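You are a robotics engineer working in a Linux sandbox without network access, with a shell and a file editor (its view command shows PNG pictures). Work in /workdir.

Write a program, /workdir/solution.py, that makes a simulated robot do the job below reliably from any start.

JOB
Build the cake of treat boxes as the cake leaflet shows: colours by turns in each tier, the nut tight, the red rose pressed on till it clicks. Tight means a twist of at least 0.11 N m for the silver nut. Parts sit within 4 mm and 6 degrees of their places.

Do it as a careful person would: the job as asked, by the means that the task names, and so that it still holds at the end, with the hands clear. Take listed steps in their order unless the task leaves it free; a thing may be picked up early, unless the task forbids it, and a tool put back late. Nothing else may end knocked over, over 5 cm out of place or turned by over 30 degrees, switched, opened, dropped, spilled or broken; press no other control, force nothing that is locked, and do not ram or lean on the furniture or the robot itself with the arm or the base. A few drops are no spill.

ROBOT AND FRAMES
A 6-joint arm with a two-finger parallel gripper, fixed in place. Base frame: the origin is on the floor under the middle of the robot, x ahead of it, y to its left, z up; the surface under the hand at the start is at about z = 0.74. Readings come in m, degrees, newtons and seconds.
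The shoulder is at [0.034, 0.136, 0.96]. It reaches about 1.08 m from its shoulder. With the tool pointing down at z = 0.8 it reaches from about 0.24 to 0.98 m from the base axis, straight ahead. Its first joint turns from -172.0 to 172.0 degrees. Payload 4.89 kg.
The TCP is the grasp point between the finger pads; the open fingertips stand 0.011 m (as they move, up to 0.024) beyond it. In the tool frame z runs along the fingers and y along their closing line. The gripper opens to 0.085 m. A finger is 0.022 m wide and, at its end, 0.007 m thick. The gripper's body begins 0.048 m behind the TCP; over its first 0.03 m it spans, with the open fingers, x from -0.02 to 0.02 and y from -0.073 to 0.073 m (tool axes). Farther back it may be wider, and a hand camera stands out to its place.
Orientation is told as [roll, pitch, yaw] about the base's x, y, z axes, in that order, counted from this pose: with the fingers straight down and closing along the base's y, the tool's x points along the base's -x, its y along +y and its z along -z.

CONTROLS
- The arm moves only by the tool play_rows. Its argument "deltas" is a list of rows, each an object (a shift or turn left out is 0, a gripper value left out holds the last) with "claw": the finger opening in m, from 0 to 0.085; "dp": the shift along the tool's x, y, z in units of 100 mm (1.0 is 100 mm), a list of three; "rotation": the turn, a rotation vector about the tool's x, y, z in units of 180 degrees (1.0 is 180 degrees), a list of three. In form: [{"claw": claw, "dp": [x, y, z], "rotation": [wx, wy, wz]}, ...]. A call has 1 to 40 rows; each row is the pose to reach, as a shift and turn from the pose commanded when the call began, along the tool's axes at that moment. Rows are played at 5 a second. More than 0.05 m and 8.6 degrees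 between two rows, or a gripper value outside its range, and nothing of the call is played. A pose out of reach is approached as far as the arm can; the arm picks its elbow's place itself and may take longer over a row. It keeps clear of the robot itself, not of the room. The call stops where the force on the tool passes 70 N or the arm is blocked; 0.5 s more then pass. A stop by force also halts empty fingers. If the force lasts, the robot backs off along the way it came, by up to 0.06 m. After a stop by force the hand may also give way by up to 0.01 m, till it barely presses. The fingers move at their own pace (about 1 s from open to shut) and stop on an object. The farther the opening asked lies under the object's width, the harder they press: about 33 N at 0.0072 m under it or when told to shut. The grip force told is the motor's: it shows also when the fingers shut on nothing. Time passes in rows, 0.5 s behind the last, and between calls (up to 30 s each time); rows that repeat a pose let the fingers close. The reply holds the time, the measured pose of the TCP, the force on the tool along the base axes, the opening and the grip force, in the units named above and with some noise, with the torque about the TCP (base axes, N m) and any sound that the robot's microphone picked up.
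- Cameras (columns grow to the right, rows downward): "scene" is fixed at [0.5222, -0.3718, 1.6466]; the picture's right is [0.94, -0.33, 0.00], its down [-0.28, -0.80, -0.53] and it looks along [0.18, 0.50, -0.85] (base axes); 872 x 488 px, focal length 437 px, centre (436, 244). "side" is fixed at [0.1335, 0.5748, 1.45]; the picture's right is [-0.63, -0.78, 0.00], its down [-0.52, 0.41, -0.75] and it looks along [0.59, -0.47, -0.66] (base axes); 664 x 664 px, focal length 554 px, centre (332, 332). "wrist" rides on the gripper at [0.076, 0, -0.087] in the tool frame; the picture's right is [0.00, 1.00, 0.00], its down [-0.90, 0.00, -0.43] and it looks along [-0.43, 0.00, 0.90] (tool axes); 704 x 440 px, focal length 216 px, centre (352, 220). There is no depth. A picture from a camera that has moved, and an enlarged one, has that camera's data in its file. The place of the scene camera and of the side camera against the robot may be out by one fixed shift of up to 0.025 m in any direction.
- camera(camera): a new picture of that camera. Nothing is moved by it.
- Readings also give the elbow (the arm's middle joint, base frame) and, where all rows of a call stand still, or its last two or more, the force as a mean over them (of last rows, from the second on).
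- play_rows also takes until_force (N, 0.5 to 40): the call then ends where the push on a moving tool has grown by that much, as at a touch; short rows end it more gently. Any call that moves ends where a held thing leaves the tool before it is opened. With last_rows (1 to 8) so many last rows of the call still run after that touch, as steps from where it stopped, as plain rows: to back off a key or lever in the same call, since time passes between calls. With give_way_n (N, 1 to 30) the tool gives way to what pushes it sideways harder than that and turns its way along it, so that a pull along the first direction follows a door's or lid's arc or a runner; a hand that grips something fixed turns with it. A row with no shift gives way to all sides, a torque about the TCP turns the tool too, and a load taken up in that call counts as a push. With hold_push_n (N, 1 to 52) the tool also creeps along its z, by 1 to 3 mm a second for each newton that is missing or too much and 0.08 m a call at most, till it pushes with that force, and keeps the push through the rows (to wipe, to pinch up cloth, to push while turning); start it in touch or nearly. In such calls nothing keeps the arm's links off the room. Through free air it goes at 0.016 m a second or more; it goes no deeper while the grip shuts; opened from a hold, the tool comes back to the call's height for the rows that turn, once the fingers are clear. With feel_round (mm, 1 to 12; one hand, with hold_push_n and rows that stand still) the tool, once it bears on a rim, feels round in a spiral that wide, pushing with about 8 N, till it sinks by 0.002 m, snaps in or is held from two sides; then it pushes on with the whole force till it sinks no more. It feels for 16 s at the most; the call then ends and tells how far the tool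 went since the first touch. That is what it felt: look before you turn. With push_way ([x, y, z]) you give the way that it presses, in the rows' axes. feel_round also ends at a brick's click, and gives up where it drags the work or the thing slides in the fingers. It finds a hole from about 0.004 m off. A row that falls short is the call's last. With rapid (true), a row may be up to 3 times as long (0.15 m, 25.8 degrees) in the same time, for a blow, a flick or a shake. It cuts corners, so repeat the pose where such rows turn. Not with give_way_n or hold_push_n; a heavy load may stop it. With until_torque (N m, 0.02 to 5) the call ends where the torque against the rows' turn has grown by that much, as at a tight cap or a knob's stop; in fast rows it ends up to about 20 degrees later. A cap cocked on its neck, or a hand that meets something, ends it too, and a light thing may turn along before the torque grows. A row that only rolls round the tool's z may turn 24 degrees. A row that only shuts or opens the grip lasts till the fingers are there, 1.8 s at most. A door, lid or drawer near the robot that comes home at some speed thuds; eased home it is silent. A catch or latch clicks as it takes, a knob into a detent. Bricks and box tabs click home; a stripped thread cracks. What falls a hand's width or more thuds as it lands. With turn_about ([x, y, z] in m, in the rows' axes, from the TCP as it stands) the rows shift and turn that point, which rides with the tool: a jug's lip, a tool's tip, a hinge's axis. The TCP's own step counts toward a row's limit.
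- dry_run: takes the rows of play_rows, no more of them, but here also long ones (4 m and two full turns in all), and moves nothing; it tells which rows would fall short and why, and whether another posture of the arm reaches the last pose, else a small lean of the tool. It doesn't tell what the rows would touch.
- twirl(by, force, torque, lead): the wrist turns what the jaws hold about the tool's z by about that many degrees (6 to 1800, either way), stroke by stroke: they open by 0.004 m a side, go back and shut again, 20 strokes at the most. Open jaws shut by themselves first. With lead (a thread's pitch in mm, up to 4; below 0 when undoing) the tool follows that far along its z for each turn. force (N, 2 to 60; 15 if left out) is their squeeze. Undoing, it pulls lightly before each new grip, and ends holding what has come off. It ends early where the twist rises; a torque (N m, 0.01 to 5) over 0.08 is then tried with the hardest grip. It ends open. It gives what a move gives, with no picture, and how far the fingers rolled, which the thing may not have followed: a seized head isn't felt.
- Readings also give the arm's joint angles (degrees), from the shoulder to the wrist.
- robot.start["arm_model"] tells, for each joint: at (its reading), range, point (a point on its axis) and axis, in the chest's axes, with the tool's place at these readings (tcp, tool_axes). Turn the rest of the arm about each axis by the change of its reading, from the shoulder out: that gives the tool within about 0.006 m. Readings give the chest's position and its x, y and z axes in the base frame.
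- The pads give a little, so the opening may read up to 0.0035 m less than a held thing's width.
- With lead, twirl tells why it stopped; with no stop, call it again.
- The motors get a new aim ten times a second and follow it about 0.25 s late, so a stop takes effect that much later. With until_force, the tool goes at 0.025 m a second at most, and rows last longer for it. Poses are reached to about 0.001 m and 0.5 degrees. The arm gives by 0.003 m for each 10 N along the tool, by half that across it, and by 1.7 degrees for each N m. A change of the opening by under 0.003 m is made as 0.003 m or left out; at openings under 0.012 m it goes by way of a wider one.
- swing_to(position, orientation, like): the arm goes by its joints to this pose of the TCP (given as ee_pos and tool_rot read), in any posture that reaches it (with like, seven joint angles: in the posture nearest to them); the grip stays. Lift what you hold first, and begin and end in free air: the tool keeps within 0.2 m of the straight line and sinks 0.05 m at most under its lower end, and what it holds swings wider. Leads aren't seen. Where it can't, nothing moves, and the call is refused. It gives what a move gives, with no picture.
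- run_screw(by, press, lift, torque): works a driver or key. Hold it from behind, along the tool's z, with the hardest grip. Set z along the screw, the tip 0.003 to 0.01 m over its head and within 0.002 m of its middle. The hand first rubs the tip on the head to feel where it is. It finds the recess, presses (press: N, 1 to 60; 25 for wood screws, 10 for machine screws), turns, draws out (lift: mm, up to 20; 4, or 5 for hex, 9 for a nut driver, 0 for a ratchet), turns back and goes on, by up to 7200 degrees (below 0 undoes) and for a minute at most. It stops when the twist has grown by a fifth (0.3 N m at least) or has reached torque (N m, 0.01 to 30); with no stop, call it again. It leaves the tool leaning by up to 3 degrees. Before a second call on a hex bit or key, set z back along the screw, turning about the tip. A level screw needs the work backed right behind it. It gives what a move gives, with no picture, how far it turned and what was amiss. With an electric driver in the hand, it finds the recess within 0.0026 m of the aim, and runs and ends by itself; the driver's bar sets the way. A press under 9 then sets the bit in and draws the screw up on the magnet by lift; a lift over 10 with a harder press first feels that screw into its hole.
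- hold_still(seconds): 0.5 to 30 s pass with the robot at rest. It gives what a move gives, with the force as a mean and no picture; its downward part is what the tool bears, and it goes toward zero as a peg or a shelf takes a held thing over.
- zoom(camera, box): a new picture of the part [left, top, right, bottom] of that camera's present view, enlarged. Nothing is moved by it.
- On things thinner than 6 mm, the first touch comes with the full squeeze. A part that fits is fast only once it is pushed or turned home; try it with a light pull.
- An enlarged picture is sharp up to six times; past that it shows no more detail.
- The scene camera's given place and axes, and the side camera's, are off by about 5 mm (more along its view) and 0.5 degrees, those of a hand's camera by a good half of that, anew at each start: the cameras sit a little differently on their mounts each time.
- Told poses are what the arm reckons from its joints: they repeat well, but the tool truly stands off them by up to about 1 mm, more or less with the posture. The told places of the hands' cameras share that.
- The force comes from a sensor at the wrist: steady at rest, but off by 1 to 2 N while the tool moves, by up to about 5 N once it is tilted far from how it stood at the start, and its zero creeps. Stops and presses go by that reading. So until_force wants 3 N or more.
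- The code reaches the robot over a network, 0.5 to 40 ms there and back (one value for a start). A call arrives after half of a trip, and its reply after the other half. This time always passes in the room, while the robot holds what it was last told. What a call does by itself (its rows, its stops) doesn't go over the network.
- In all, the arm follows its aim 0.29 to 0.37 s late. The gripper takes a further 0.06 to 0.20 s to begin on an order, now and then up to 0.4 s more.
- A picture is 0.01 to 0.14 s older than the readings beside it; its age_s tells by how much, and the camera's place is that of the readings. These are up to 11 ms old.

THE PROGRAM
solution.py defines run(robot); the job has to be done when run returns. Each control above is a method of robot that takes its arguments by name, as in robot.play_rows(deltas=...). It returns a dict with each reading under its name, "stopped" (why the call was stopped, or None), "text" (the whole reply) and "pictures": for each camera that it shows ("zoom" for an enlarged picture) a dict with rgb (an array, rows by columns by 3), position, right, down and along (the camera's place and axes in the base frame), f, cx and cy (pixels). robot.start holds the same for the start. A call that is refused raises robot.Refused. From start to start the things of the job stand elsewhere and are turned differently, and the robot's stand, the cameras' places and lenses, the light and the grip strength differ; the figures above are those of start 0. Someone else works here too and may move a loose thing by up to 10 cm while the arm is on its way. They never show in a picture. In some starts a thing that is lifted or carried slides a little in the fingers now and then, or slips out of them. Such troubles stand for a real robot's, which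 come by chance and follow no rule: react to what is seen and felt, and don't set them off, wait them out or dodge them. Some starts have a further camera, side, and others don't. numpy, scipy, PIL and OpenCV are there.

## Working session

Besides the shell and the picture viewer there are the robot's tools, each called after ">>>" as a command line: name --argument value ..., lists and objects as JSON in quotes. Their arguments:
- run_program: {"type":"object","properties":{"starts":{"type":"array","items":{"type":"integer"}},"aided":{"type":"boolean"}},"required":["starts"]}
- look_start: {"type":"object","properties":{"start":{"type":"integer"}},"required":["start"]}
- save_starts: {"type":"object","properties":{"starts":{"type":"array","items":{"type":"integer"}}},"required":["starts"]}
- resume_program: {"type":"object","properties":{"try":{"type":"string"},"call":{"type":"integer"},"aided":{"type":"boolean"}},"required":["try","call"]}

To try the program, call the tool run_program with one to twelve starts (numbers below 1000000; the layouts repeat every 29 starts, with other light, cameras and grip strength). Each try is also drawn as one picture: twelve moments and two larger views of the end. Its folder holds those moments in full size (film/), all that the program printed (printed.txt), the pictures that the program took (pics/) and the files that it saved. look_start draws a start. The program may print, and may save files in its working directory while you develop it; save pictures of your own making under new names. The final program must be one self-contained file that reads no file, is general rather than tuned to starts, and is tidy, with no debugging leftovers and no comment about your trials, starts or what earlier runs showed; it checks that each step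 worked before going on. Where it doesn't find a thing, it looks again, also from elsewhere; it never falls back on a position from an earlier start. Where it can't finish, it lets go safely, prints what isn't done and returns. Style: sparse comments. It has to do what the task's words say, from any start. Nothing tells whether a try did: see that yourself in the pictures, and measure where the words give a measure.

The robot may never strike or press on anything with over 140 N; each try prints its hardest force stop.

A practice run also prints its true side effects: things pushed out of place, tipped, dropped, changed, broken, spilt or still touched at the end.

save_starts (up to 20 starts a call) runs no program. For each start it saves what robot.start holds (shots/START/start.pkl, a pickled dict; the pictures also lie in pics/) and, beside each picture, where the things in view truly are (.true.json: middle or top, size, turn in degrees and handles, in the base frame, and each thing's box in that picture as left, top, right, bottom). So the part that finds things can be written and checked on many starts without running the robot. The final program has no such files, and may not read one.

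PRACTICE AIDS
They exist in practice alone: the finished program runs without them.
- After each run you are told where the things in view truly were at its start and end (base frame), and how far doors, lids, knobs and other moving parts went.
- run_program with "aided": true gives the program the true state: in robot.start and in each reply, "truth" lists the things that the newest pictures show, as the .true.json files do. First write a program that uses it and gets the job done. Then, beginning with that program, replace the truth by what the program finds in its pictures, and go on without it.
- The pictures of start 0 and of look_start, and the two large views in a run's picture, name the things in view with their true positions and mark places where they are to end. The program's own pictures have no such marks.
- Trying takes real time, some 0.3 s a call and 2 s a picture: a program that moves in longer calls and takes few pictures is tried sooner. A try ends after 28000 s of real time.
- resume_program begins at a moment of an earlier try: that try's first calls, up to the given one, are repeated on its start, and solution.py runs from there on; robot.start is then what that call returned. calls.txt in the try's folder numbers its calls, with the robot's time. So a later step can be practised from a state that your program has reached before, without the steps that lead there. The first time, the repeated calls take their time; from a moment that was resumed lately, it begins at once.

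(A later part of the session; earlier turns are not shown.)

View /workdir/runs/002_start0/pics/001_zoom.png

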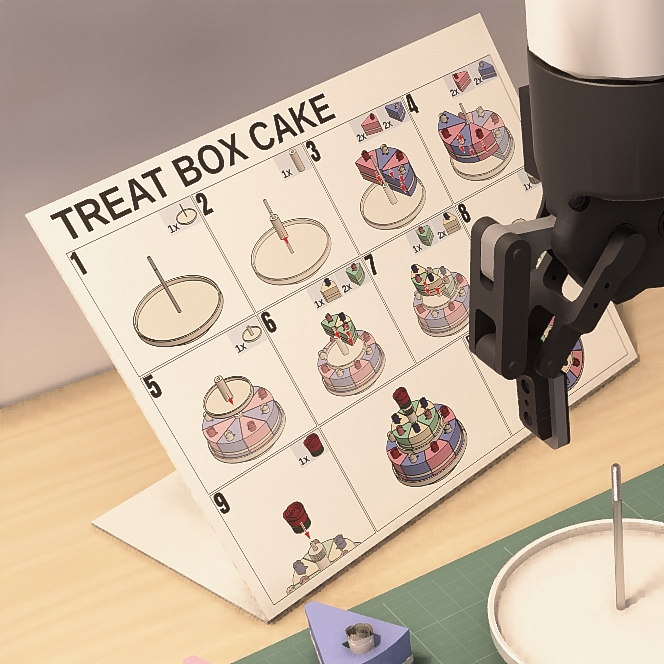

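View /workdir/runs/002_start0/pics/004_zoom.png

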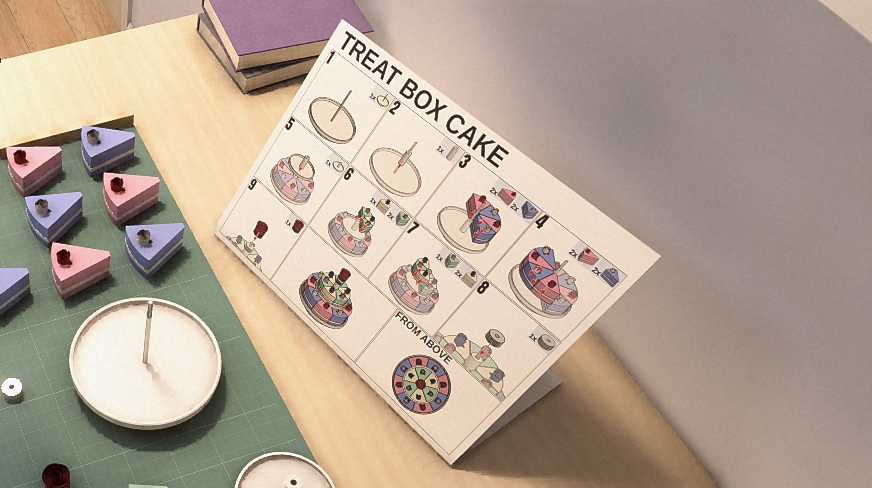

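View /workdir/runs/002_start0/pics/012_zoom.png

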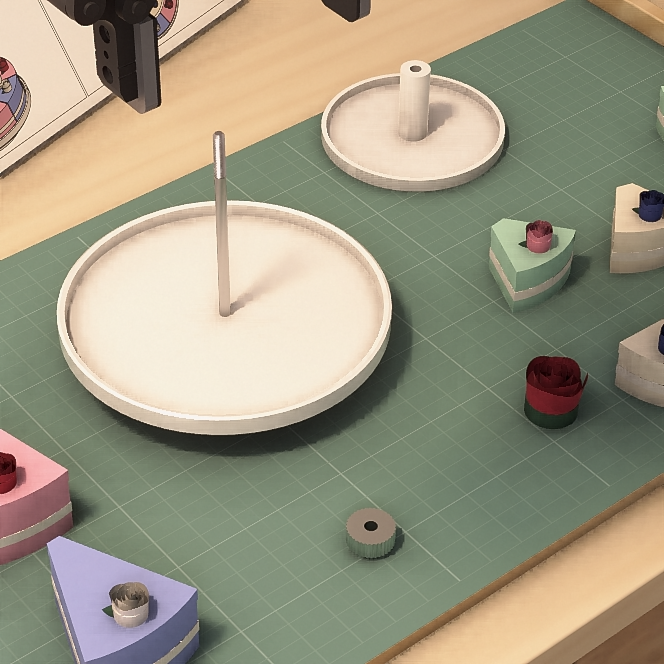

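View /workdir/runs/002_start0/pics/011_zoom.png

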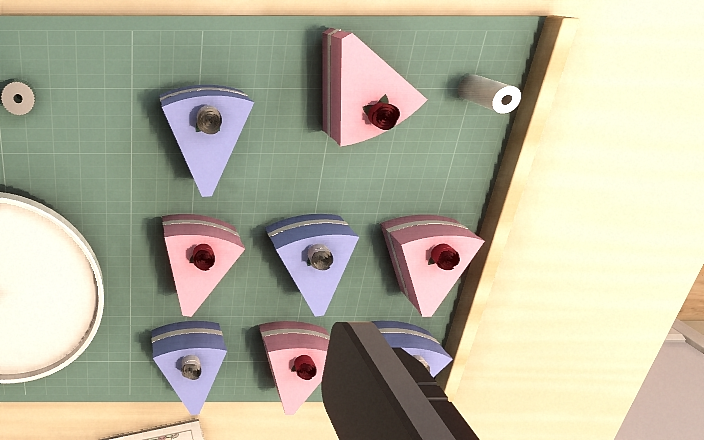

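View /workdir/runs/002_start0/pics/005_zoom.png

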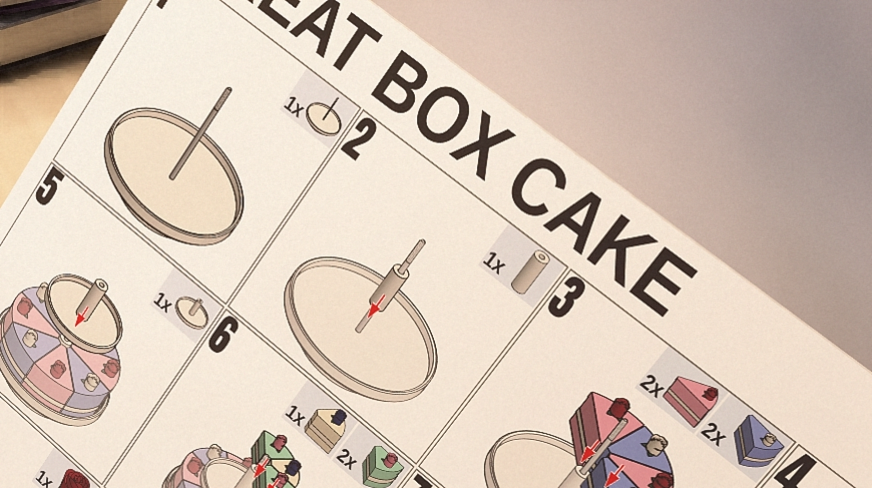

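View /workdir/runs/002_start0/pics/006_zoom.png

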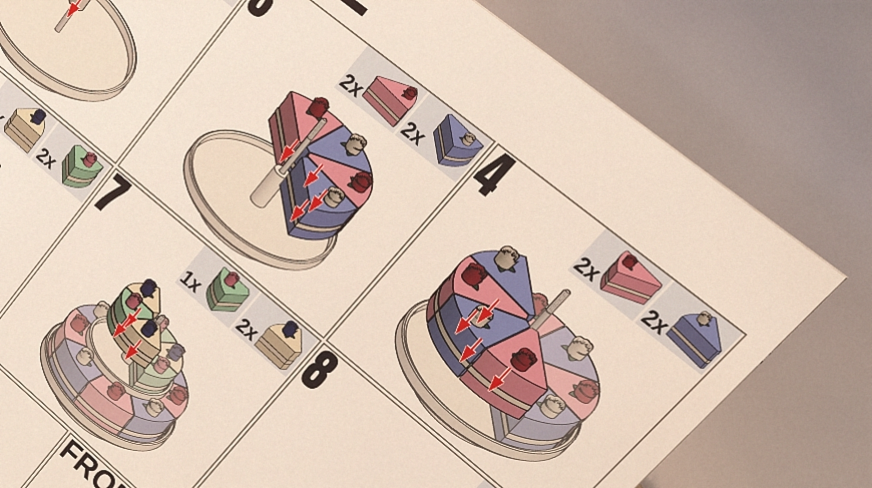

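View /workdir/runs/002_start0/pics/007_zoom.png

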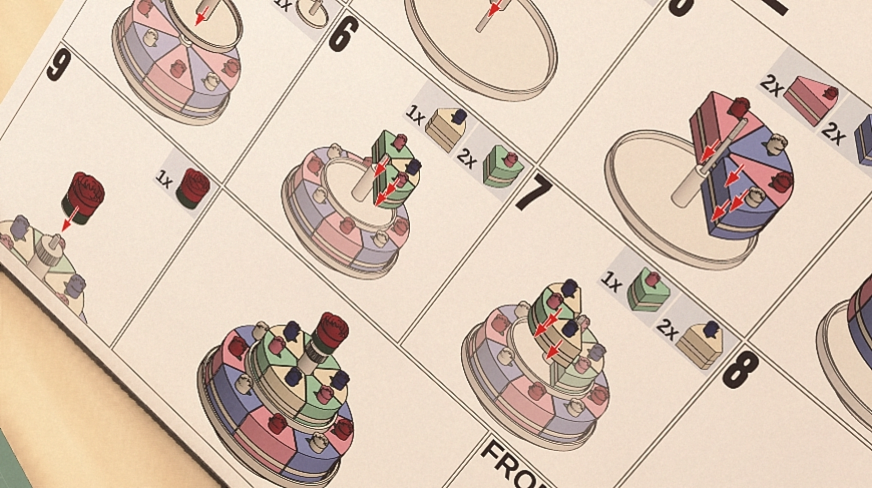

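View /workdir/runs/002_start0/pics/008_zoom.png

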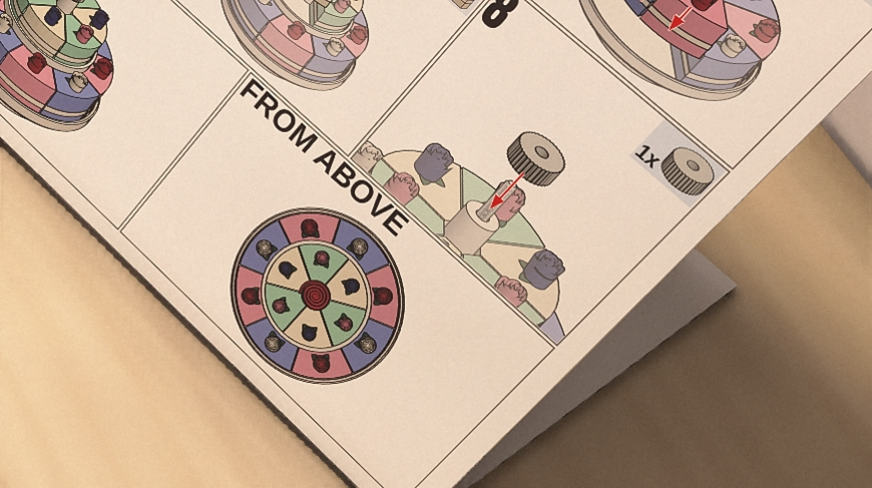

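View /workdir/runs/002_start0/film.png

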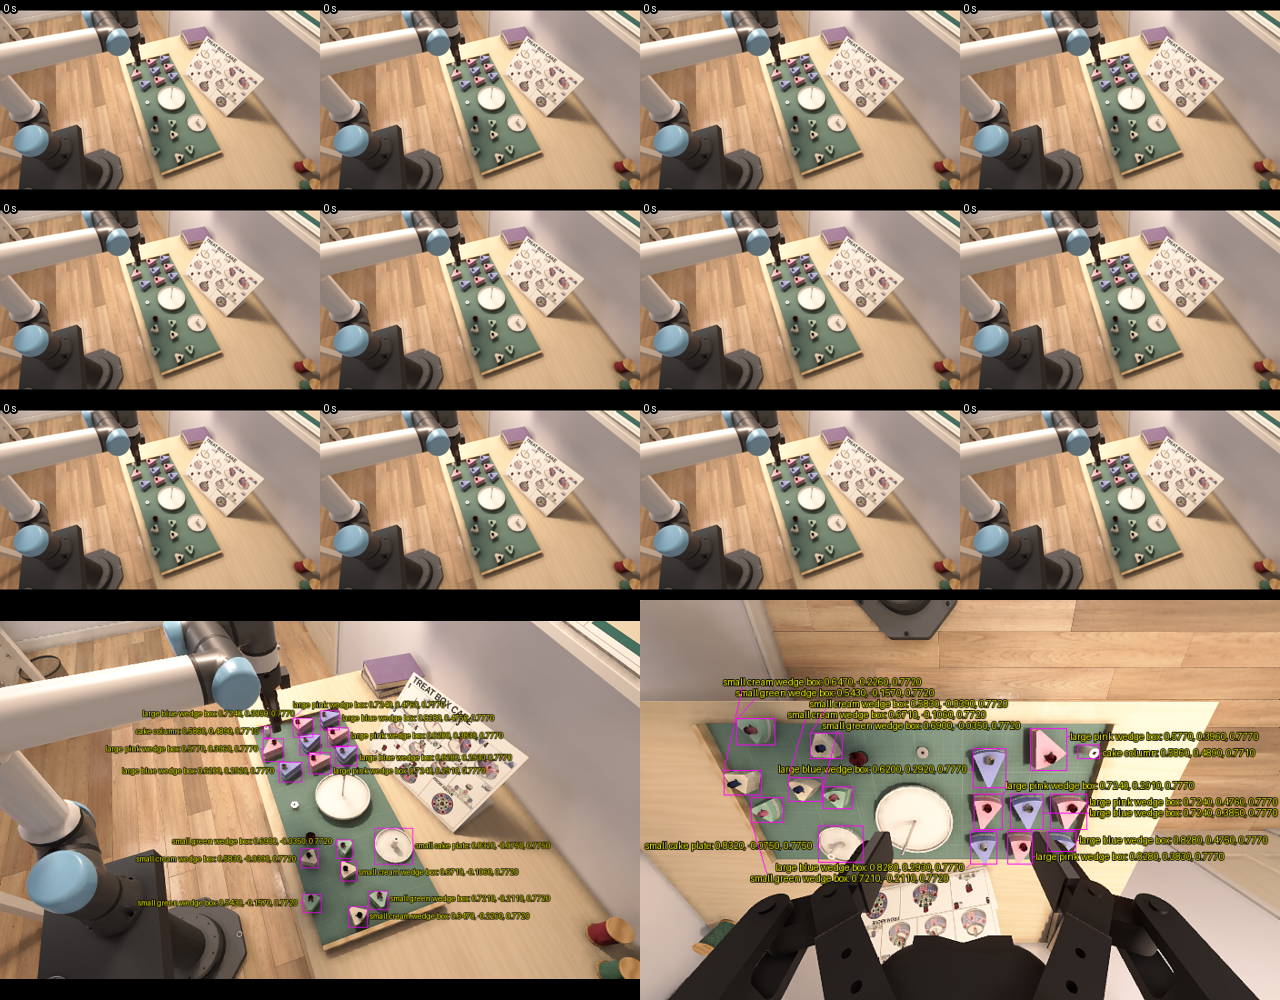

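```bash
cd /workdir; mkdir -p dev; cat > dev/mont.py <<'E'
import sys,cv2,numpy as np
def mont(files,cols,scale=1.0,labels=True):
    ims=[cv2.imread(f) if isinstance(f,str) else f for f in files]
    ims=[cv2.resize(i,None,fx=scale,fy=scale,interpolation=cv2.INTER_AREA if scale<1 else cv2.INTER_CUBIC) for i in ims]
    h=max(i.shape[0] for i in ims); w=max(i.shape[1] for i in ims)
    rows=(len(ims)+cols-1)//cols
    out=np.zeros((rows*h,cols*w,3),np.uint8)
    for k,i in enumerate(ims):
        out[k//cols*h:k//cols*h+i.shape[0],k%cols*w:k%cols*w+i.shape[1]]=i
        if labels and isinstance(files[k],str): cv2.putText(out,files[k][-28:],(k%cols*w+3,k//cols*h+12),0,0.4,(0,255,255),1)
    return out
if __name__=="__main__":
    cv2.imwrite(sys.argv[1],mont(sys.argv[4:],int(sys.argv[2]),float(sys.argv[3])))
E
python3 dev/mont.py pics/m_scene.png 3 0.7 $(for i in 1 2 3 4 5 6 7 8 9 10 11 12; do echo shots/$i/pics/000_scene.png; done)
python3 dev/mont.py pics/m_wrist.png 3 0.85 $(for i in 1 2 3 4 5 6 7 8 9 10 11 12; do echo shots/$i/pics/000_wrist.png; done)
python3 - <<'E'
import pickle,json,glob,numpy as np
for s in range(20):
    d=pickle.load(open(f'shots/{s}/start.pkl','rb'))
    th={}
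    for f in glob.glob(f'shots/{s}/pics/*.true.json'):
        for t in json.load(open(f))['things']:
            th[(t['name'],tuple(t['centre']))]=t
    C=np.array([t['centre'] for t in th.values()])
    print(s,d['ee_pos'],d['tool_rot'],d['joint angles'],d['chest position'],list(d['pictures']),len(th),C.min(0),C.max(0),set(t['foot_top_z'][0] for t in th.values()), d['pictures']['wrist']['f'],d['pictures']['wrist']['rgb'].shape)
    print('    ',sorted(set((t['name'],tuple(t['size']),t['tilt']) for t in th.values())))
E
```

```text
0 [0.5816, 0.2353, 1.0812] [-0.1, -0.1, 0.1] [10.8, 9.2, 0.0, 89.1, 98.4, 90.1, 10.6] [-0.0, -0.0002, 0.96] ['scene', 'wrist', 'side'] 16 [ 0.543 -0.226  0.771] [0.832 0.489 0.777] {0.75} 215.8 (440, 704, 3)
     [('cake column', (0.018, 0.018, 0.043), 0), ('large blue wedge box', (0.073, 0.062, 0.055), 0), ('large pink wedge box', (0.073, 0.062, 0.055), 0), ('small cake plate', (0.112, 0.112, 0.05), 0), ('small cream wedge box', (0.042, 0.051, 0.045), 0), ('small green wedge box', (0.042, 0.051, 0.045), 0)]
1 [0.56, 0.0133, 1.028] [0.1, 0.0, -0.1] [-14.0, 1.0, 0.0, 106.0, 107.0, 90.0, -14.0] [-0.0001, 0.0001, 0.9599] ['scene', 'wrist', 'side'] 16 [ 0.544 -0.366  0.771] [0.838 0.347 0.777] {0.75} 215.8 (440, 704, 3)
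     [('cake column', (0.018, 0.018, 0.043), 0), ('large blue wedge box', (0.073, 0.062, 0.055), 0), ('large pink wedge box', (0.073, 0.062, 0.055), 0), ('small cake plate', (0.112, 0.112, 0.05), 0), ('small cream wedge box', (0.042, 0.051, 0.045), 0), ('small green wedge box', (0.042, 0.051, 0.045), 0)]
2 [0.548, 0.1162, 1.0442] [-0.1, 0.0, 0.1] [-2.1, 0.6, 0.0, 104.0, 104.5, 90.1, -2.2] [0.0, 0.0002, 0.96] ['scene', 'wrist', 'side'] 16 [ 0.454 -0.323  0.771] [0.769 0.385 0.777] {0.75} 215.8 (440, 704, 3)
     [('cake column', (0.018, 0.018, 0.043), 0), ('large blue wedge box', (0.073, 0.062, 0.055), 0), ('large pink wedge box', (0.073, 0.062, 0.055), 0), ('small cake plate', (0.112, 0.112, 0.05), 0), ('small cream wedge box', (0.042, 0.051, 0.045), 0), ('small green wedge box', (0.042, 0.051, 0.045), 0)]
3 [0.3953, 0.2309, 1.0192] [-0.1, 0.1, 0.2] [15.4, -12.3, 0.0, 119.2, 106.8, 90.0, 15.2] [0.0, 0.0, 0.96] ['scene', 'wrist', 'side'] 16 [ 0.457 -0.269  0.771] [0.786 0.43  0.777] {0.75} 215.8 (440, 704, 3)
     [('cake column', (0.018, 0.018, 0.043), 0), ('large blue wedge box', (0.073, 0.062, 0.055), 0), ('large pink wedge box', (0.073, 0.062, 0.055), 0), ('small cake plate', (0.112, 0.112, 0.05), 0), ('small cream wedge box', (0.042, 0.051, 0.045), 0), ('small green wedge box', (0.042, 0.051, 0.045), 0)]
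4 [0.5603, -0.0221, 1.0551] [0.2, 0.1, 0.0] [-18.1, 0.1, 0.0, 102.8, 102.8, 89.8, -18.2] [0.0, 0.0002, 0.9601] ['scene', 'wrist', 'side'] 16 [ 0.488 -0.276  0.771] [0.802 0.432 0.777] {0.75} 215.8 (440, 704, 3)
     [('cake column', (0.018, 0.018, 0.043), 0), ('large blue wedge box', (0.073, 0.062, 0.055), 0), ('large pink wedge box', (0.073, 0.062, 0.055), 0), ('small cake plate', (0.112, 0.112, 0.05), 0), ('small cream wedge box', (0.042, 0.051, 0.045), 0), ('small green wedge box', (0.042, 0.051, 0.045), 0)]
5 [0.637, 0.0028, 1.0245] [-0.1, -0.1, 0.1] [-13.2, 11.5, 0.0, 94.8, 106.4, 90.1, -13.2] [0.0001, -0.0, 0.9602] ['scene', 'wrist', 'side'] 16 [ 0.611 -0.31   0.771] [0.934 0.386 0.777] {0.75} 215.8 (440, 704, 3)
     [('cake column', (0.018, 0.018, 0.043), 0), ('large blue wedge box', (0.073, 0.062, 0.055), 0), ('large pink wedge box', (0.073, 0.062, 0.055), 0), ('small cake plate', (0.112, 0.112, 0.05), 0), ('small cream wedge box', (0.042, 0.051, 0.045), 0), ('small green wedge box', (0.042, 0.051, 0.045), 0)]
6 [0.5666, 0.0117, 1.0382] [0.0, 0.0, 0.1] [-14.1, 1.5, 0.0, 104.0, 105.5, 90.0, -14.1] [-0.0, -0.0001, 0.9601] ['scene', 'wrist', 'side'] 16 [ 0.642 -0.261  0.771] [0.99  0.446 0.777] {0.75} 215.8 (440, 704, 3)
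     [('cake column', (0.018, 0.018, 0.043), 0), ('large blue wedge box', (0.073, 0.062, 0.055), 0), ('large pink wedge box', (0.073, 0.062, 0.055), 0), ('small cake plate', (0.112, 0.112, 0.05), 0), ('small cream wedge box', (0.042, 0.051, 0.045), 0), ('small green wedge box', (0.042, 0.051, 0.045), 0)]
7 [0.3786, 0.3445, 1.0384] [0.0, 0.0, 0.0] [30.6, -3.8, 0.0, 109.2, 105.3, 90.0, 30.7] [-0.0, -0.0, 0.9602] ['scene', 'wrist', 'side'] 16 [ 0.478 -0.345  0.761] [0.778 0.376 0.777] {0.74, 0.75} 215.8 (440, 704, 3)
     [('cake column', (0.018, 0.018, 0.043), 0), ('large blue wedge box', (0.073, 0.062, 0.055), 0), ('large pink wedge box', (0.073, 0.062, 0.055), 0), ('small cake plate', (0.112, 0.112, 0.05), 0), ('small cream wedge box', (0.042, 0.051, 0.045), 0), ('small green wedge box', (0.042, 0.051, 0.045), 0)]
8 [0.4909, -0.1635, 1.0463] [-0.1, 0.0, 0.1] [-37.7, -5.3, 0.0, 109.3, 104.0, 90.1, -37.7] [-0.0001, -0.0001, 0.96] ['scene', 'wrist', 'side'] 16 [ 0.544 -0.333  0.771] [0.859 0.377 0.777] {0.75} 215.8 (440, 704, 3)
     [('cake column', (0.018, 0.018, 0.043), 0), ('large blue wedge box', (0.073, 0.062, 0.055), 0), ('large pink wedge box', (0.073, 0.062, 0.055), 0), ('small cake plate', (0.112, 0.112, 0.05), 0), ('small cream wedge box', (0.042, 0.051, 0.045), 0), ('small green wedge box', (0.042, 0.051, 0.045), 0)]
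9 [0.5006, -0.28, 1.1017] [0.0, 0.0, 0.0] [-47.3, 2.0, 0.0, 94.0, 96.0, 90.0, -47.3] [0.0001, -0.0, 0.9599] ['scene', 'wrist', 'side'] 16 [ 0.665 -0.391  0.771] [0.946 0.344 0.777] {0.75} 215.8 (440, 704, 3)
     [('cake column', (0.018, 0.018, 0.043), 0), ('large blue wedge box', (0.073, 0.062, 0.055), 0), ('large pink wedge box', (0.073, 0.062, 0.055), 0), ('small cake plate', (0.112, 0.112, 0.05), 0), ('small cream wedge box', (0.042, 0.051, 0.045), 0), ('small green wedge box', (0.042, 0.051, 0.045), 0)]
10 [0.5413, 0.2013, 1.031] [0.0, 0.0, 0.0] [7.8, 3.8, 0.0, 102.7, 106.5, 90.0, 7.8] [0.0002, 0.0001, 0.9599] ['scene', 'wrist', 'side'] 16 [ 0.585 -0.305  0.771] [0.878 0.376 0.777] {0.75} 215.8 (440, 704, 3)
     [('cake column', (0.018, 0.018, 0.043), 0), ('large blue wedge box', (0.073, 0.062, 0.055), 0), ('large pink wedge box', (0.073, 0.062, 0.055), 0), ('small cake plate', (0.112, 0.112, 0.05), 0), ('small cream wedge box', (0.042, 0.051, 0.045), 0), ('small green wedge box', (0.042, 0.051, 0.045), 0)]
11 [0.6092, -0.0624, 1.0907] [0.0, 0.0, 0.0] [-20.6, 6.4, 0.0, 90.9, 97.3, 90.0, -20.5] [0.0001, 0.0003, 0.9601] ['scene', 'wrist', 'side'] 16 [ 0.575 -0.276  0.769] [0.891 0.427 0.777] {0.75, 0.738} 215.8 (440, 704, 3)
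     [('cake column', (0.018, 0.018, 0.043), 0), ('large blue wedge box', (0.073, 0.062, 0.055), 0), ('large pink wedge box', (0.073, 0.062, 0.055), 0), ('small cake plate', (0.112, 0.112, 0.05), 0), ('small cream wedge box', (0.042, 0.051, 0.045), 0), ('small green wedge box', (0.042, 0.051, 0.045), 0), ('small green wedge box', (0.042, 0.051, 0.045), 20)]
12 [0.5604, -0.0068, 1.094] [0.0, 0.0, 0.0] [-16.3, -0.9, 0.0, 98.1, 97.2, 90.0, -16.4] [0.0, -0.0001, 0.96] ['scene', 'wrist', 'side'] 16 [ 0.446 -0.282  0.771] [0.763 0.435 0.777] {0.75} 215.8 (440, 704, 3)
     [('cake column', (0.018, 0.018, 0.043), 0), ('large blue wedge box', (0.073, 0.062, 0.055), 0), ('large pink wedge box', (0.073, 0.062, 0.055), 0), ('small cake plate', (0.112, 0.112, 0.05), 0), ('small cream wedge box', (0.042, 0.051, 0.045), 0), ('small green wedge box', (0.042, 0.051, 0.045), 0)]
13 [0.3764, -0.2654, 1.0886] [0.0, 0.0, 0.1] [-58.9, -13.5, 0.0, 109.7, 96.2, 90.0, -59.0] [-0.0, -0.0, 0.9601] ['scene', 'wrist', 'side'] 16 [ 0.563 -0.326  0.749] [0.904 0.377 0.777] {0.738, 0.75} 215.8 (440, 704, 3)
     [('cake column', (0.018, 0.018, 0.043), 91), ('large blue wedge box', (0.073, 0.062, 0.055), 0), ('large pink wedge box', (0.073, 0.062, 0.055), 0), ('small cake plate', (0.112, 0.112, 0.05), 0), ('small cream wedge box', (0.042, 0.051, 0.045), 0), ('small green wedge box', (0.042, 0.051, 0.045), 0), ('small green wedge box', (0.042, 0.051, 0.045), 25)]
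14 [0.4773, -0.2474, 0.9985] [0.0, 0.0, 0.1] [-46.7, 0.3, 0.0, 111.4, 111.6, 90.0, -46.8] [0.0, -0.0001, 0.9602] ['scene', 'wrist', 'side'] 16 [ 0.595 -0.287  0.771] [0.889 0.444 0.777] {0.75} 215.8 (440, 704, 3)
     [('cake column', (0.018, 0.018, 0.043), 0), ('large blue wedge box', (0.073, 0.062, 0.055), 0), ('large pink wedge box', (0.073, 0.062, 0.055), 0), ('small cake plate', (0.112, 0.112, 0.05), 0), ('small cream wedge box', (0.042, 0.051, 0.045), 0), ('small green wedge box', (0.042, 0.051, 0.045), 0)]
15 [0.5734, -0.1693, 1.0592] [0.0, 0.0, 0.0] [-32.6, 5.4, 0.0, 96.6, 102.1, 90.0, -32.6] [0.0, 0.0, 0.9599] ['scene', 'wrist', 'side'] 16 [ 0.473 -0.371  0.768] [0.807 0.327 0.777] {0.75, 0.737} 215.8 (440, 704, 3)
     [('cake column', (0.018, 0.018, 0.043), 0), ('large blue wedge box', (0.073, 0.062, 0.055), 0), ('large pink wedge box', (0.073, 0.062, 0.055), 0), ('small cake plate', (0.112, 0.112, 0.05), 0), ('small cream wedge box', (0.042, 0.051, 0.045), 0), ('small green wedge box', (0.042, 0.051, 0.045), 0), ('small green wedge box', (0.042, 0.051, 0.045), 22)]
16 [0.5766, 0.0591, 1.026] [-0.1, -0.1, 0.2] [-8.4, 3.7, 0.0, 103.5, 107.3, 90.1, -8.5] [-0.0, 0.0, 0.96] ['scene', 'wrist', 'side'] 16 [ 0.487 -0.268  0.771] [0.824 0.435 0.777] {0.75} 215.8 (440, 704, 3)
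     [('cake column', (0.018, 0.018, 0.043), 0), ('large blue wedge box', (0.073, 0.062, 0.055), 0), ('large pink wedge box', (0.073, 0.062, 0.055), 0), ('small cake plate', (0.112, 0.112, 0.05), 0), ('small cream wedge box', (0.042, 0.051, 0.045), 0), ('small green wedge box', (0.042, 0.051, 0.045), 0)]
17 [0.3595, 0.516, 1.0807] [0.0, 0.0, 0.0] [46.9, 12.6, 0.0, 85.0, 97.6, 90.0, 46.9] [0.0, 0.0001, 0.9601] ['scene', 'wrist', 'side'] 16 [ 0.475 -0.224  0.769] [0.798 0.49  0.777] {0.75, 0.739} 215.8 (440, 704, 3)
     [('cake column', (0.018, 0.018, 0.043), 0), ('large blue wedge box', (0.073, 0.062, 0.055), 0), ('large pink wedge box', (0.073, 0.062, 0.055), 0), ('small cake plate', (0.112, 0.112, 0.05), 0), ('small cream wedge box', (0.042, 0.051, 0.045), 0), ('small green wedge box', (0.042, 0.051, 0.045), 0), ('small green wedge box', (0.042, 0.051, 0.045), 18)]
18 [0.4209, 0.4132, 1.0696] [0.0, 0.0, 0.0] [34.7, 6.3, 0.0, 94.1, 100.4, 90.0, 34.7] [-0.0001, 0.0, 0.96] ['scene', 'wrist', 'side'] 16 [ 0.495 -0.261  0.771] [0.79  0.425 0.777] {0.75} 215.8 (440, 704, 3)
     [('cake column', (0.018, 0.018, 0.043), 0), ('large blue wedge box', (0.073, 0.062, 0.055), 0), ('large pink wedge box', (0.073, 0.062, 0.055), 0), ('small cake plate', (0.112, 0.112, 0.05), 0), ('small cream wedge box', (0.042, 0.051, 0.045), 0), ('small green wedge box', (0.042, 0.051, 0.045), 0)]
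19 [0.4351, -0.1115, 1.0179] [0.0, 0.0, 0.0] [-36.6, -14.7, 0.0, 121.2, 106.5, 90.0, -36.6] [-0.0, 0.0001, 0.96] ['scene', 'wrist', 'side'] 16 [ 0.448 -0.215  0.771] [0.775 0.479 0.777] {0.75} 215.8 (440, 704, 3)
     [('cake column', (0.018, 0.018, 0.043), 0), ('large blue wedge box', (0.073, 0.062, 0.055), 0), ('large pink wedge box', (0.073, 0.062, 0.055), 0), ('small cake plate', (0.112, 0.112, 0.05), 0), ('small cream wedge box', (0.042, 0.051, 0.045), 0), ('small green wedge box', (0.042, 0.051, 0.045), 0)]
```

View /workdir/pics/m_scene.png

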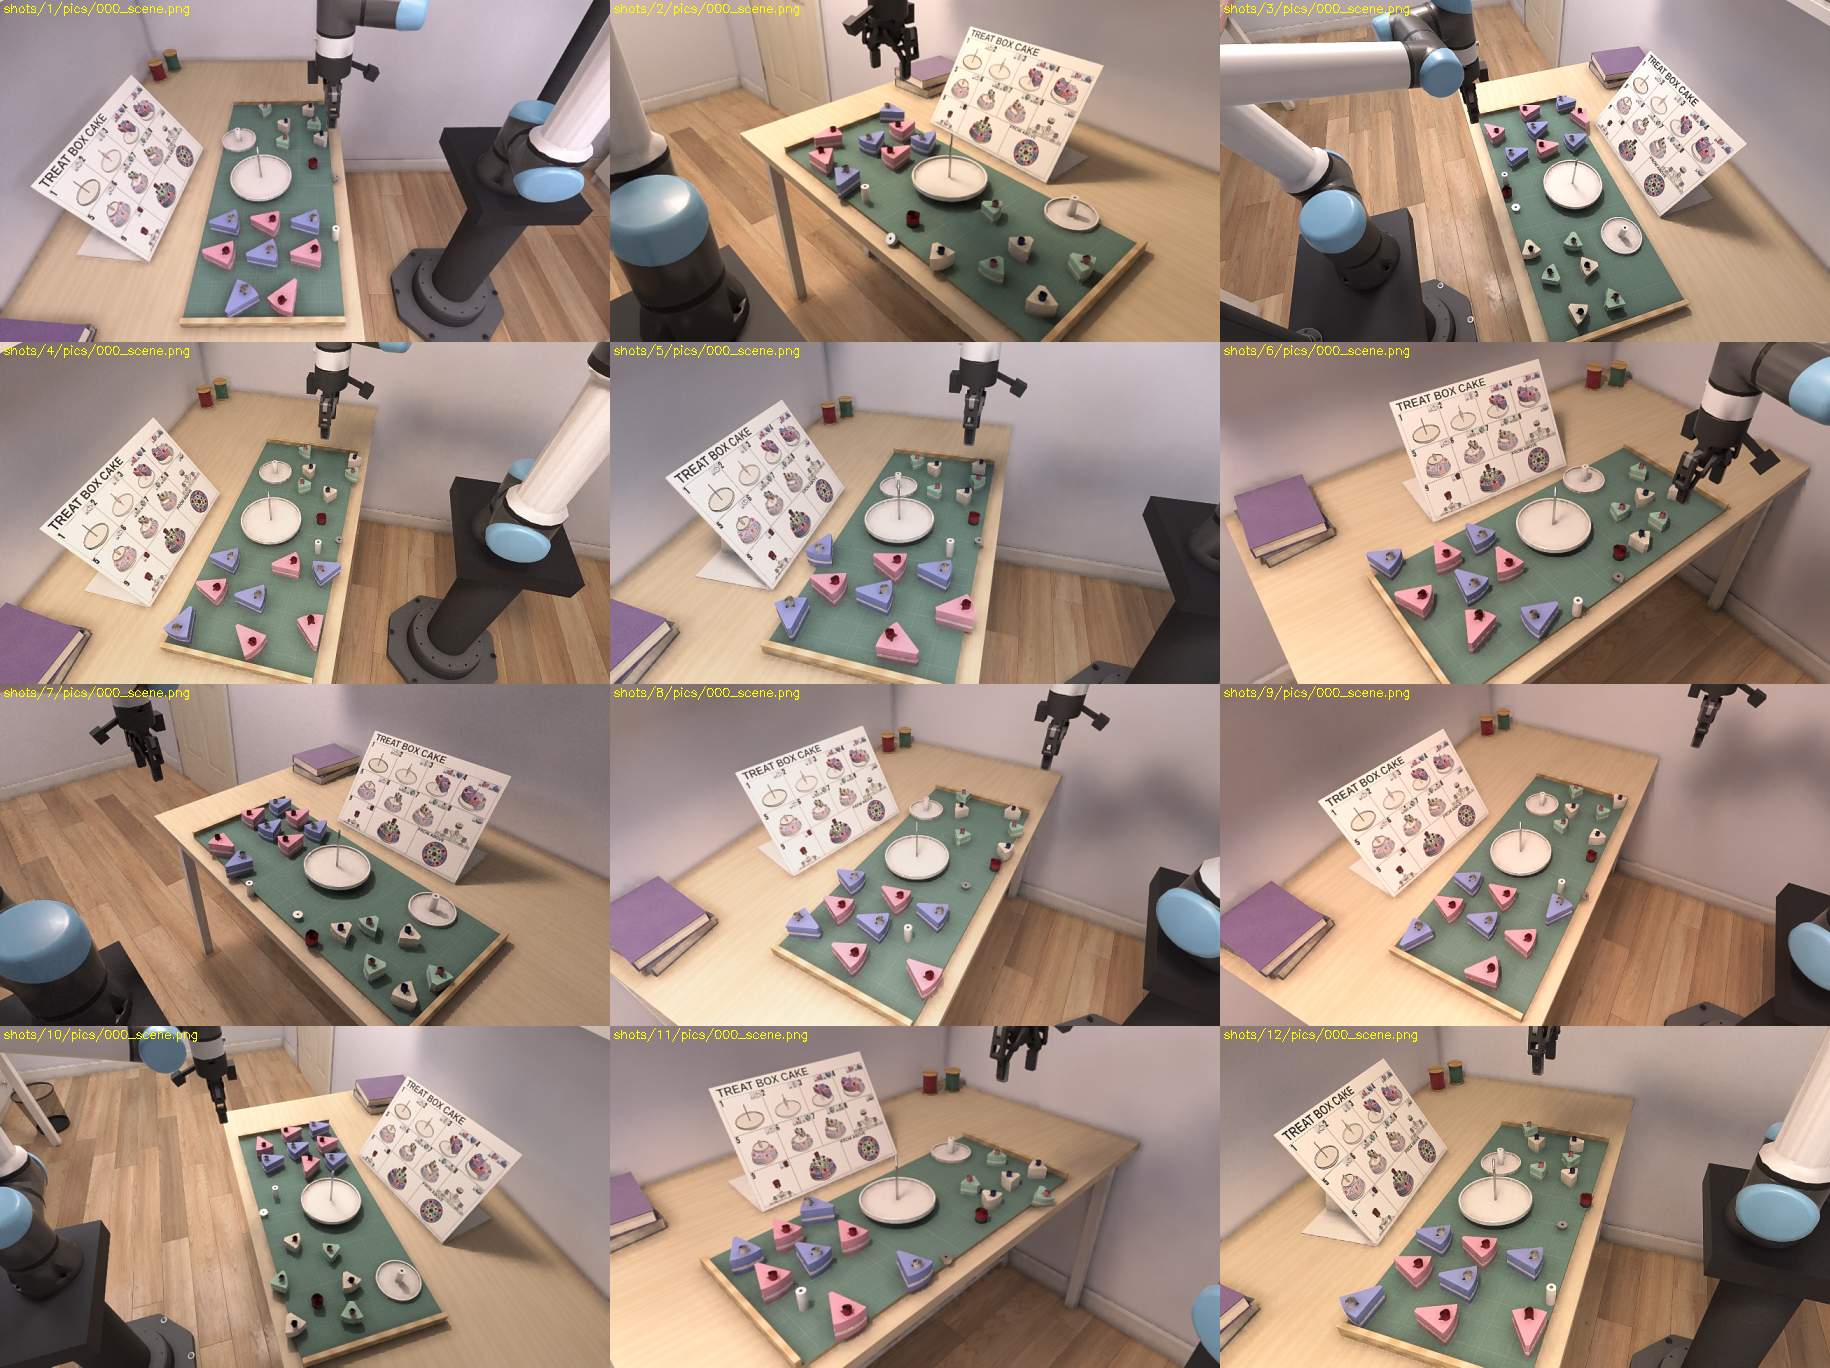

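View /workdir/pics/m_wrist.png

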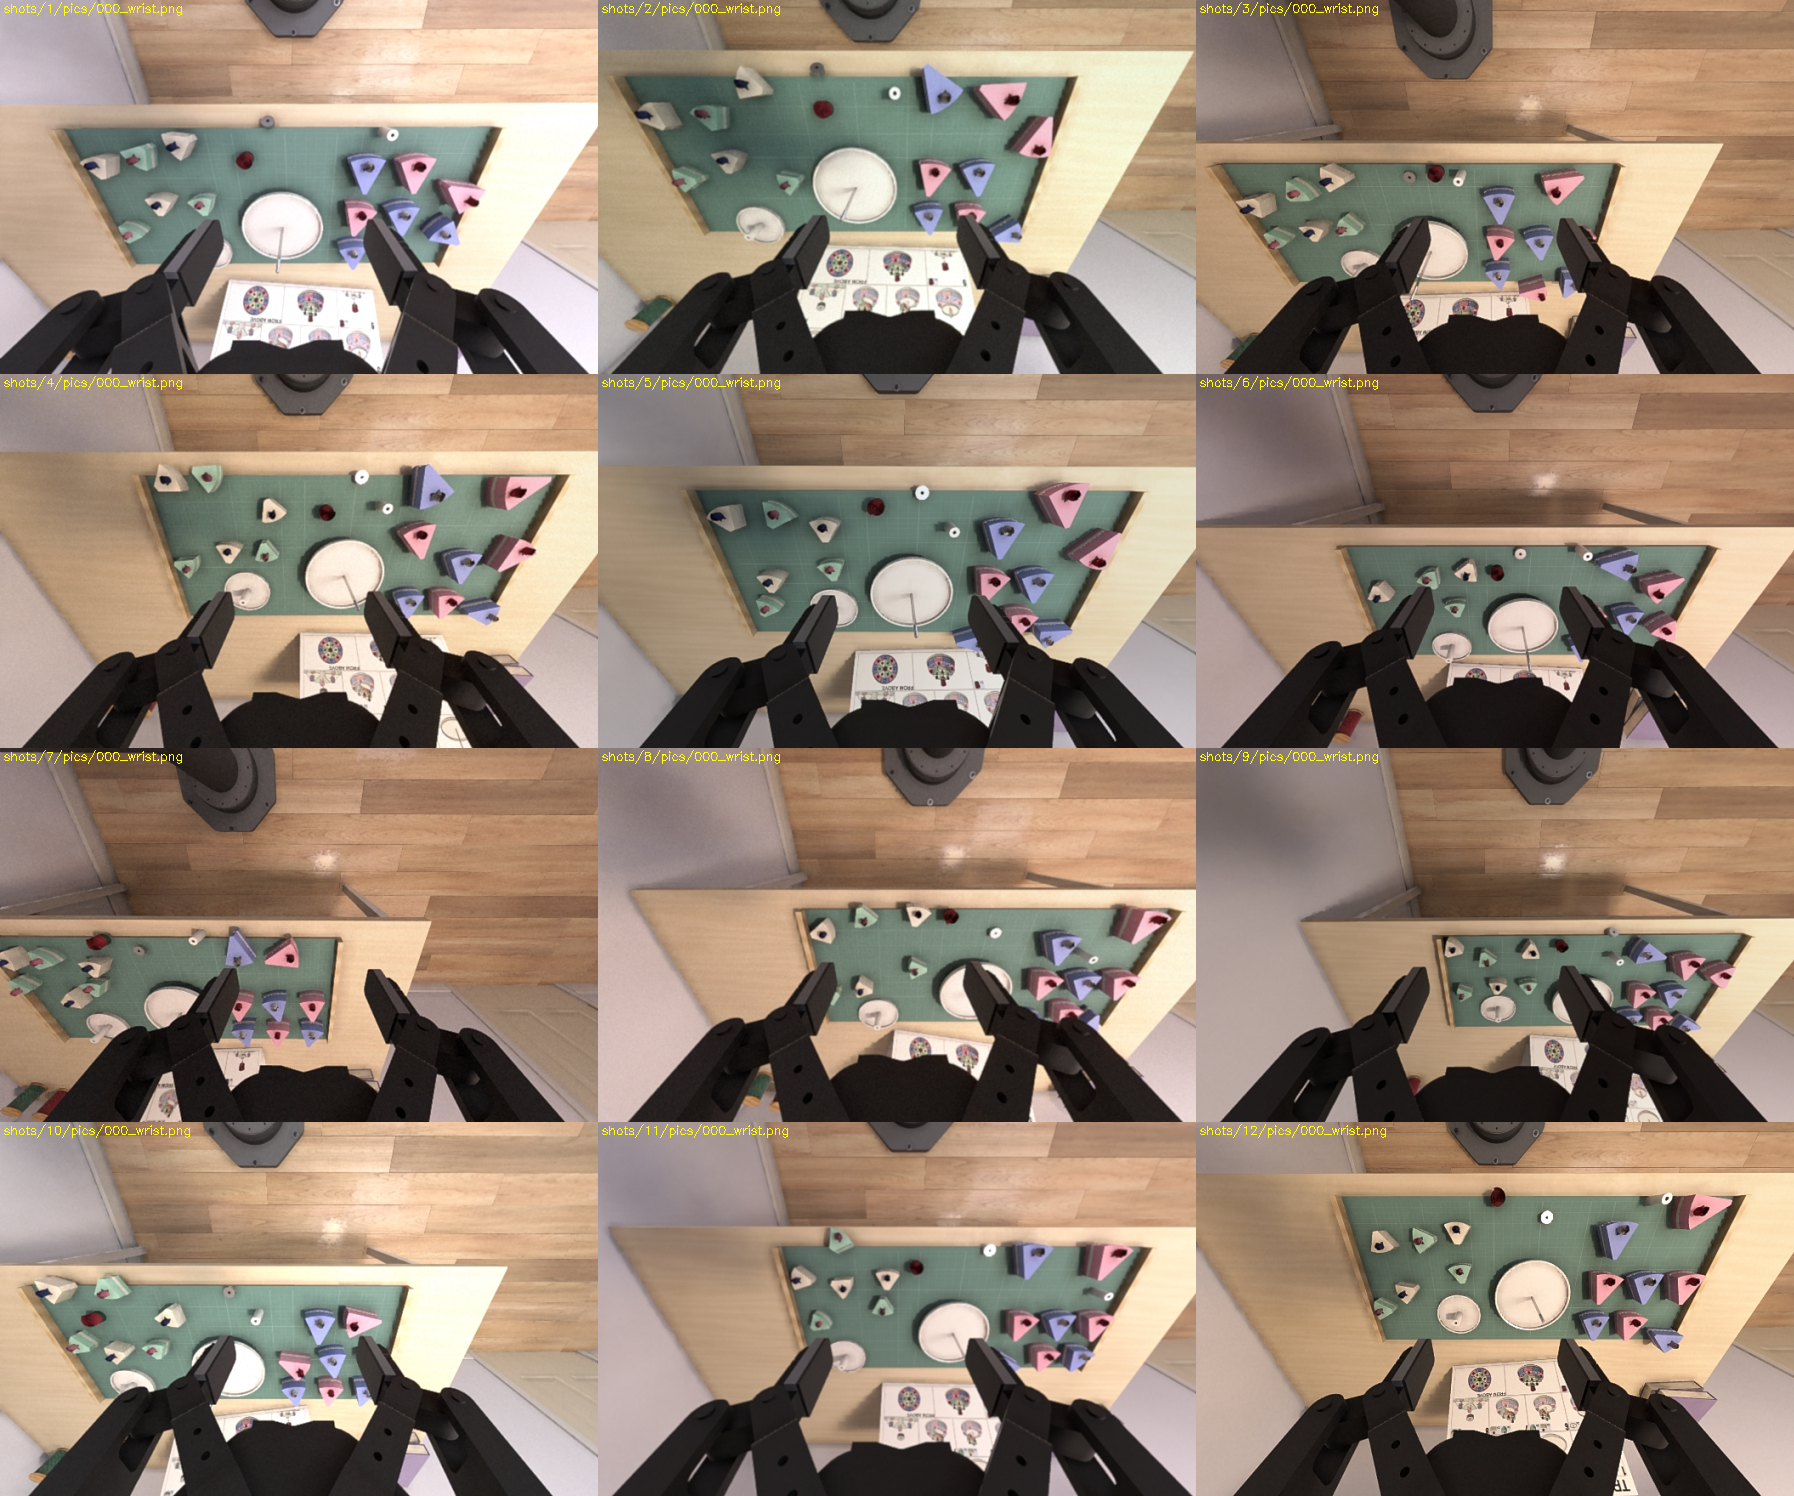

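```bash
cd /workdir; python3 dev/mont.py pics/m_side.png 4 0.72 $(for i in 11 13 14 15 16 17 18 19; do echo shots/$i/pics/000_side.png; done)
python3 - <<'E'
import pickle,json,glob,numpy as np
for s in range(20):
    th={}
    for f in glob.glob(f'shots/{s}/pics/*.true.json'):
        for t in json.load(open(f))['things']:
            th[(t['name'],tuple(t['centre']))]=t
    for t in th.values():
        if t['tilt'] or t['foot_top_z'][0]!=0.75 or np.hypot(*t['centre'][:2])>0.97: print(s,round(np.hypot(*t['centre'][:2]),3),t)
E
```

```text
5 0.983 {'name': 'large blue wedge box', 'centre': [0.907, 0.378, 0.777], 'size': [0.073, 0.062, 0.055], 'yaw': -63.0, 'tilt': 0, 'foot_top_z': [0.75, 0.805], 'handles': [[0.917, 0.358, 0.798]], 'box': [235, 362, 286, 429]}
6 0.986 {'name': 'large pink wedge box', 'centre': [0.928, 0.334, 0.777], 'size': [0.073, 0.062, 0.055], 'yaw': 176.0, 'tilt': 0, 'foot_top_z': [0.75, 0.805], 'handles': [[0.906, 0.335, 0.798]], 'box': [305, 281, 347, 334]}
6 1.086 {'name': 'large blue wedge box', 'centre': [0.99, 0.446, 0.777], 'size': [0.073, 0.062, 0.055], 'yaw': -142.0, 'tilt': 0, 'foot_top_z': [0.75, 0.805], 'handles': [[0.973, 0.433, 0.798]], 'box': [208, 295, 263, 342]}
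7 0.493 {'name': 'cake column', 'centre': [0.478, 0.119, 0.761], 'size': [0.018, 0.018, 0.043], 'yaw': -54.0, 'tilt': 0, 'foot_top_z': [0.74, 0.783], 'box': [351, 281, 363, 306]}
9 1.005 {'name': 'large blue wedge box', 'centre': [0.946, 0.34, 0.777], 'size': [0.073, 0.062, 0.055], 'yaw': -98.0, 'tilt': 0, 'foot_top_z': [0.75, 0.805], 'handles': [[0.943, 0.318, 0.798]], 'box': [257, 334, 306, 384]}
11 0.975 {'name': 'large blue wedge box', 'centre': [0.878, 0.425, 0.777], 'size': [0.073, 0.062, 0.055], 'yaw': 171.0, 'tilt': 0, 'foot_top_z': [0.75, 0.805], 'handles': [[0.856, 0.429, 0.798]], 'box': [171, 300, 221, 357]}
11 0.604 {'name': 'small green wedge box', 'centre': [0.575, -0.185, 0.769], 'size': [0.042, 0.051, 0.045], 'yaw': 142.0, 'tilt': 20, 'foot_top_z': [0.738, 0.801], 'handles': [[0.564, -0.18, 0.782]], 'box': [602, 228, 637, 259]}
13 0.647 {'name': 'cake column', 'centre': [0.563, 0.319, 0.749], 'size': [0.018, 0.018, 0.043], 'yaw': 88.0, 'tilt': 91, 'foot_top_z': [0.738, 0.76], 'box': [468, 422, 494, 439]}
13 0.612 {'name': 'small green wedge box', 'centre': [0.571, -0.221, 0.769], 'size': [0.042, 0.051, 0.045], 'yaw': -147.0, 'tilt': 25, 'foot_top_z': [0.738, 0.8], 'handles': [[0.558, -0.227, 0.78]], 'box': [509, 192, 534, 217]}
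14 0.975 {'name': 'large blue wedge box', 'centre': [0.878, 0.425, 0.777], 'size': [0.073, 0.062, 0.055], 'yaw': 171.0, 'tilt': 0, 'foot_top_z': [0.75, 0.805], 'handles': [[0.856, 0.428, 0.798]], 'box': [264, 375, 309, 417]}
15 0.567 {'name': 'small green wedge box', 'centre': [0.473, -0.313, 0.768], 'size': [0.042, 0.051, 0.045], 'yaw': 20.0, 'tilt': 22, 'foot_top_z': [0.737, 0.799], 'handles': [[0.474, -0.311, 0.786]], 'box': [589, 219, 614, 244]}
17 0.482 {'name': 'small green wedge box', 'centre': [0.475, -0.084, 0.769], 'size': [0.042, 0.051, 0.045], 'yaw': -112.0, 'tilt': 18, 'foot_top_z': [0.739, 0.8], 'handles': [[0.467, -0.092, 0.783]], 'box': [428, 337, 454, 360]}
```

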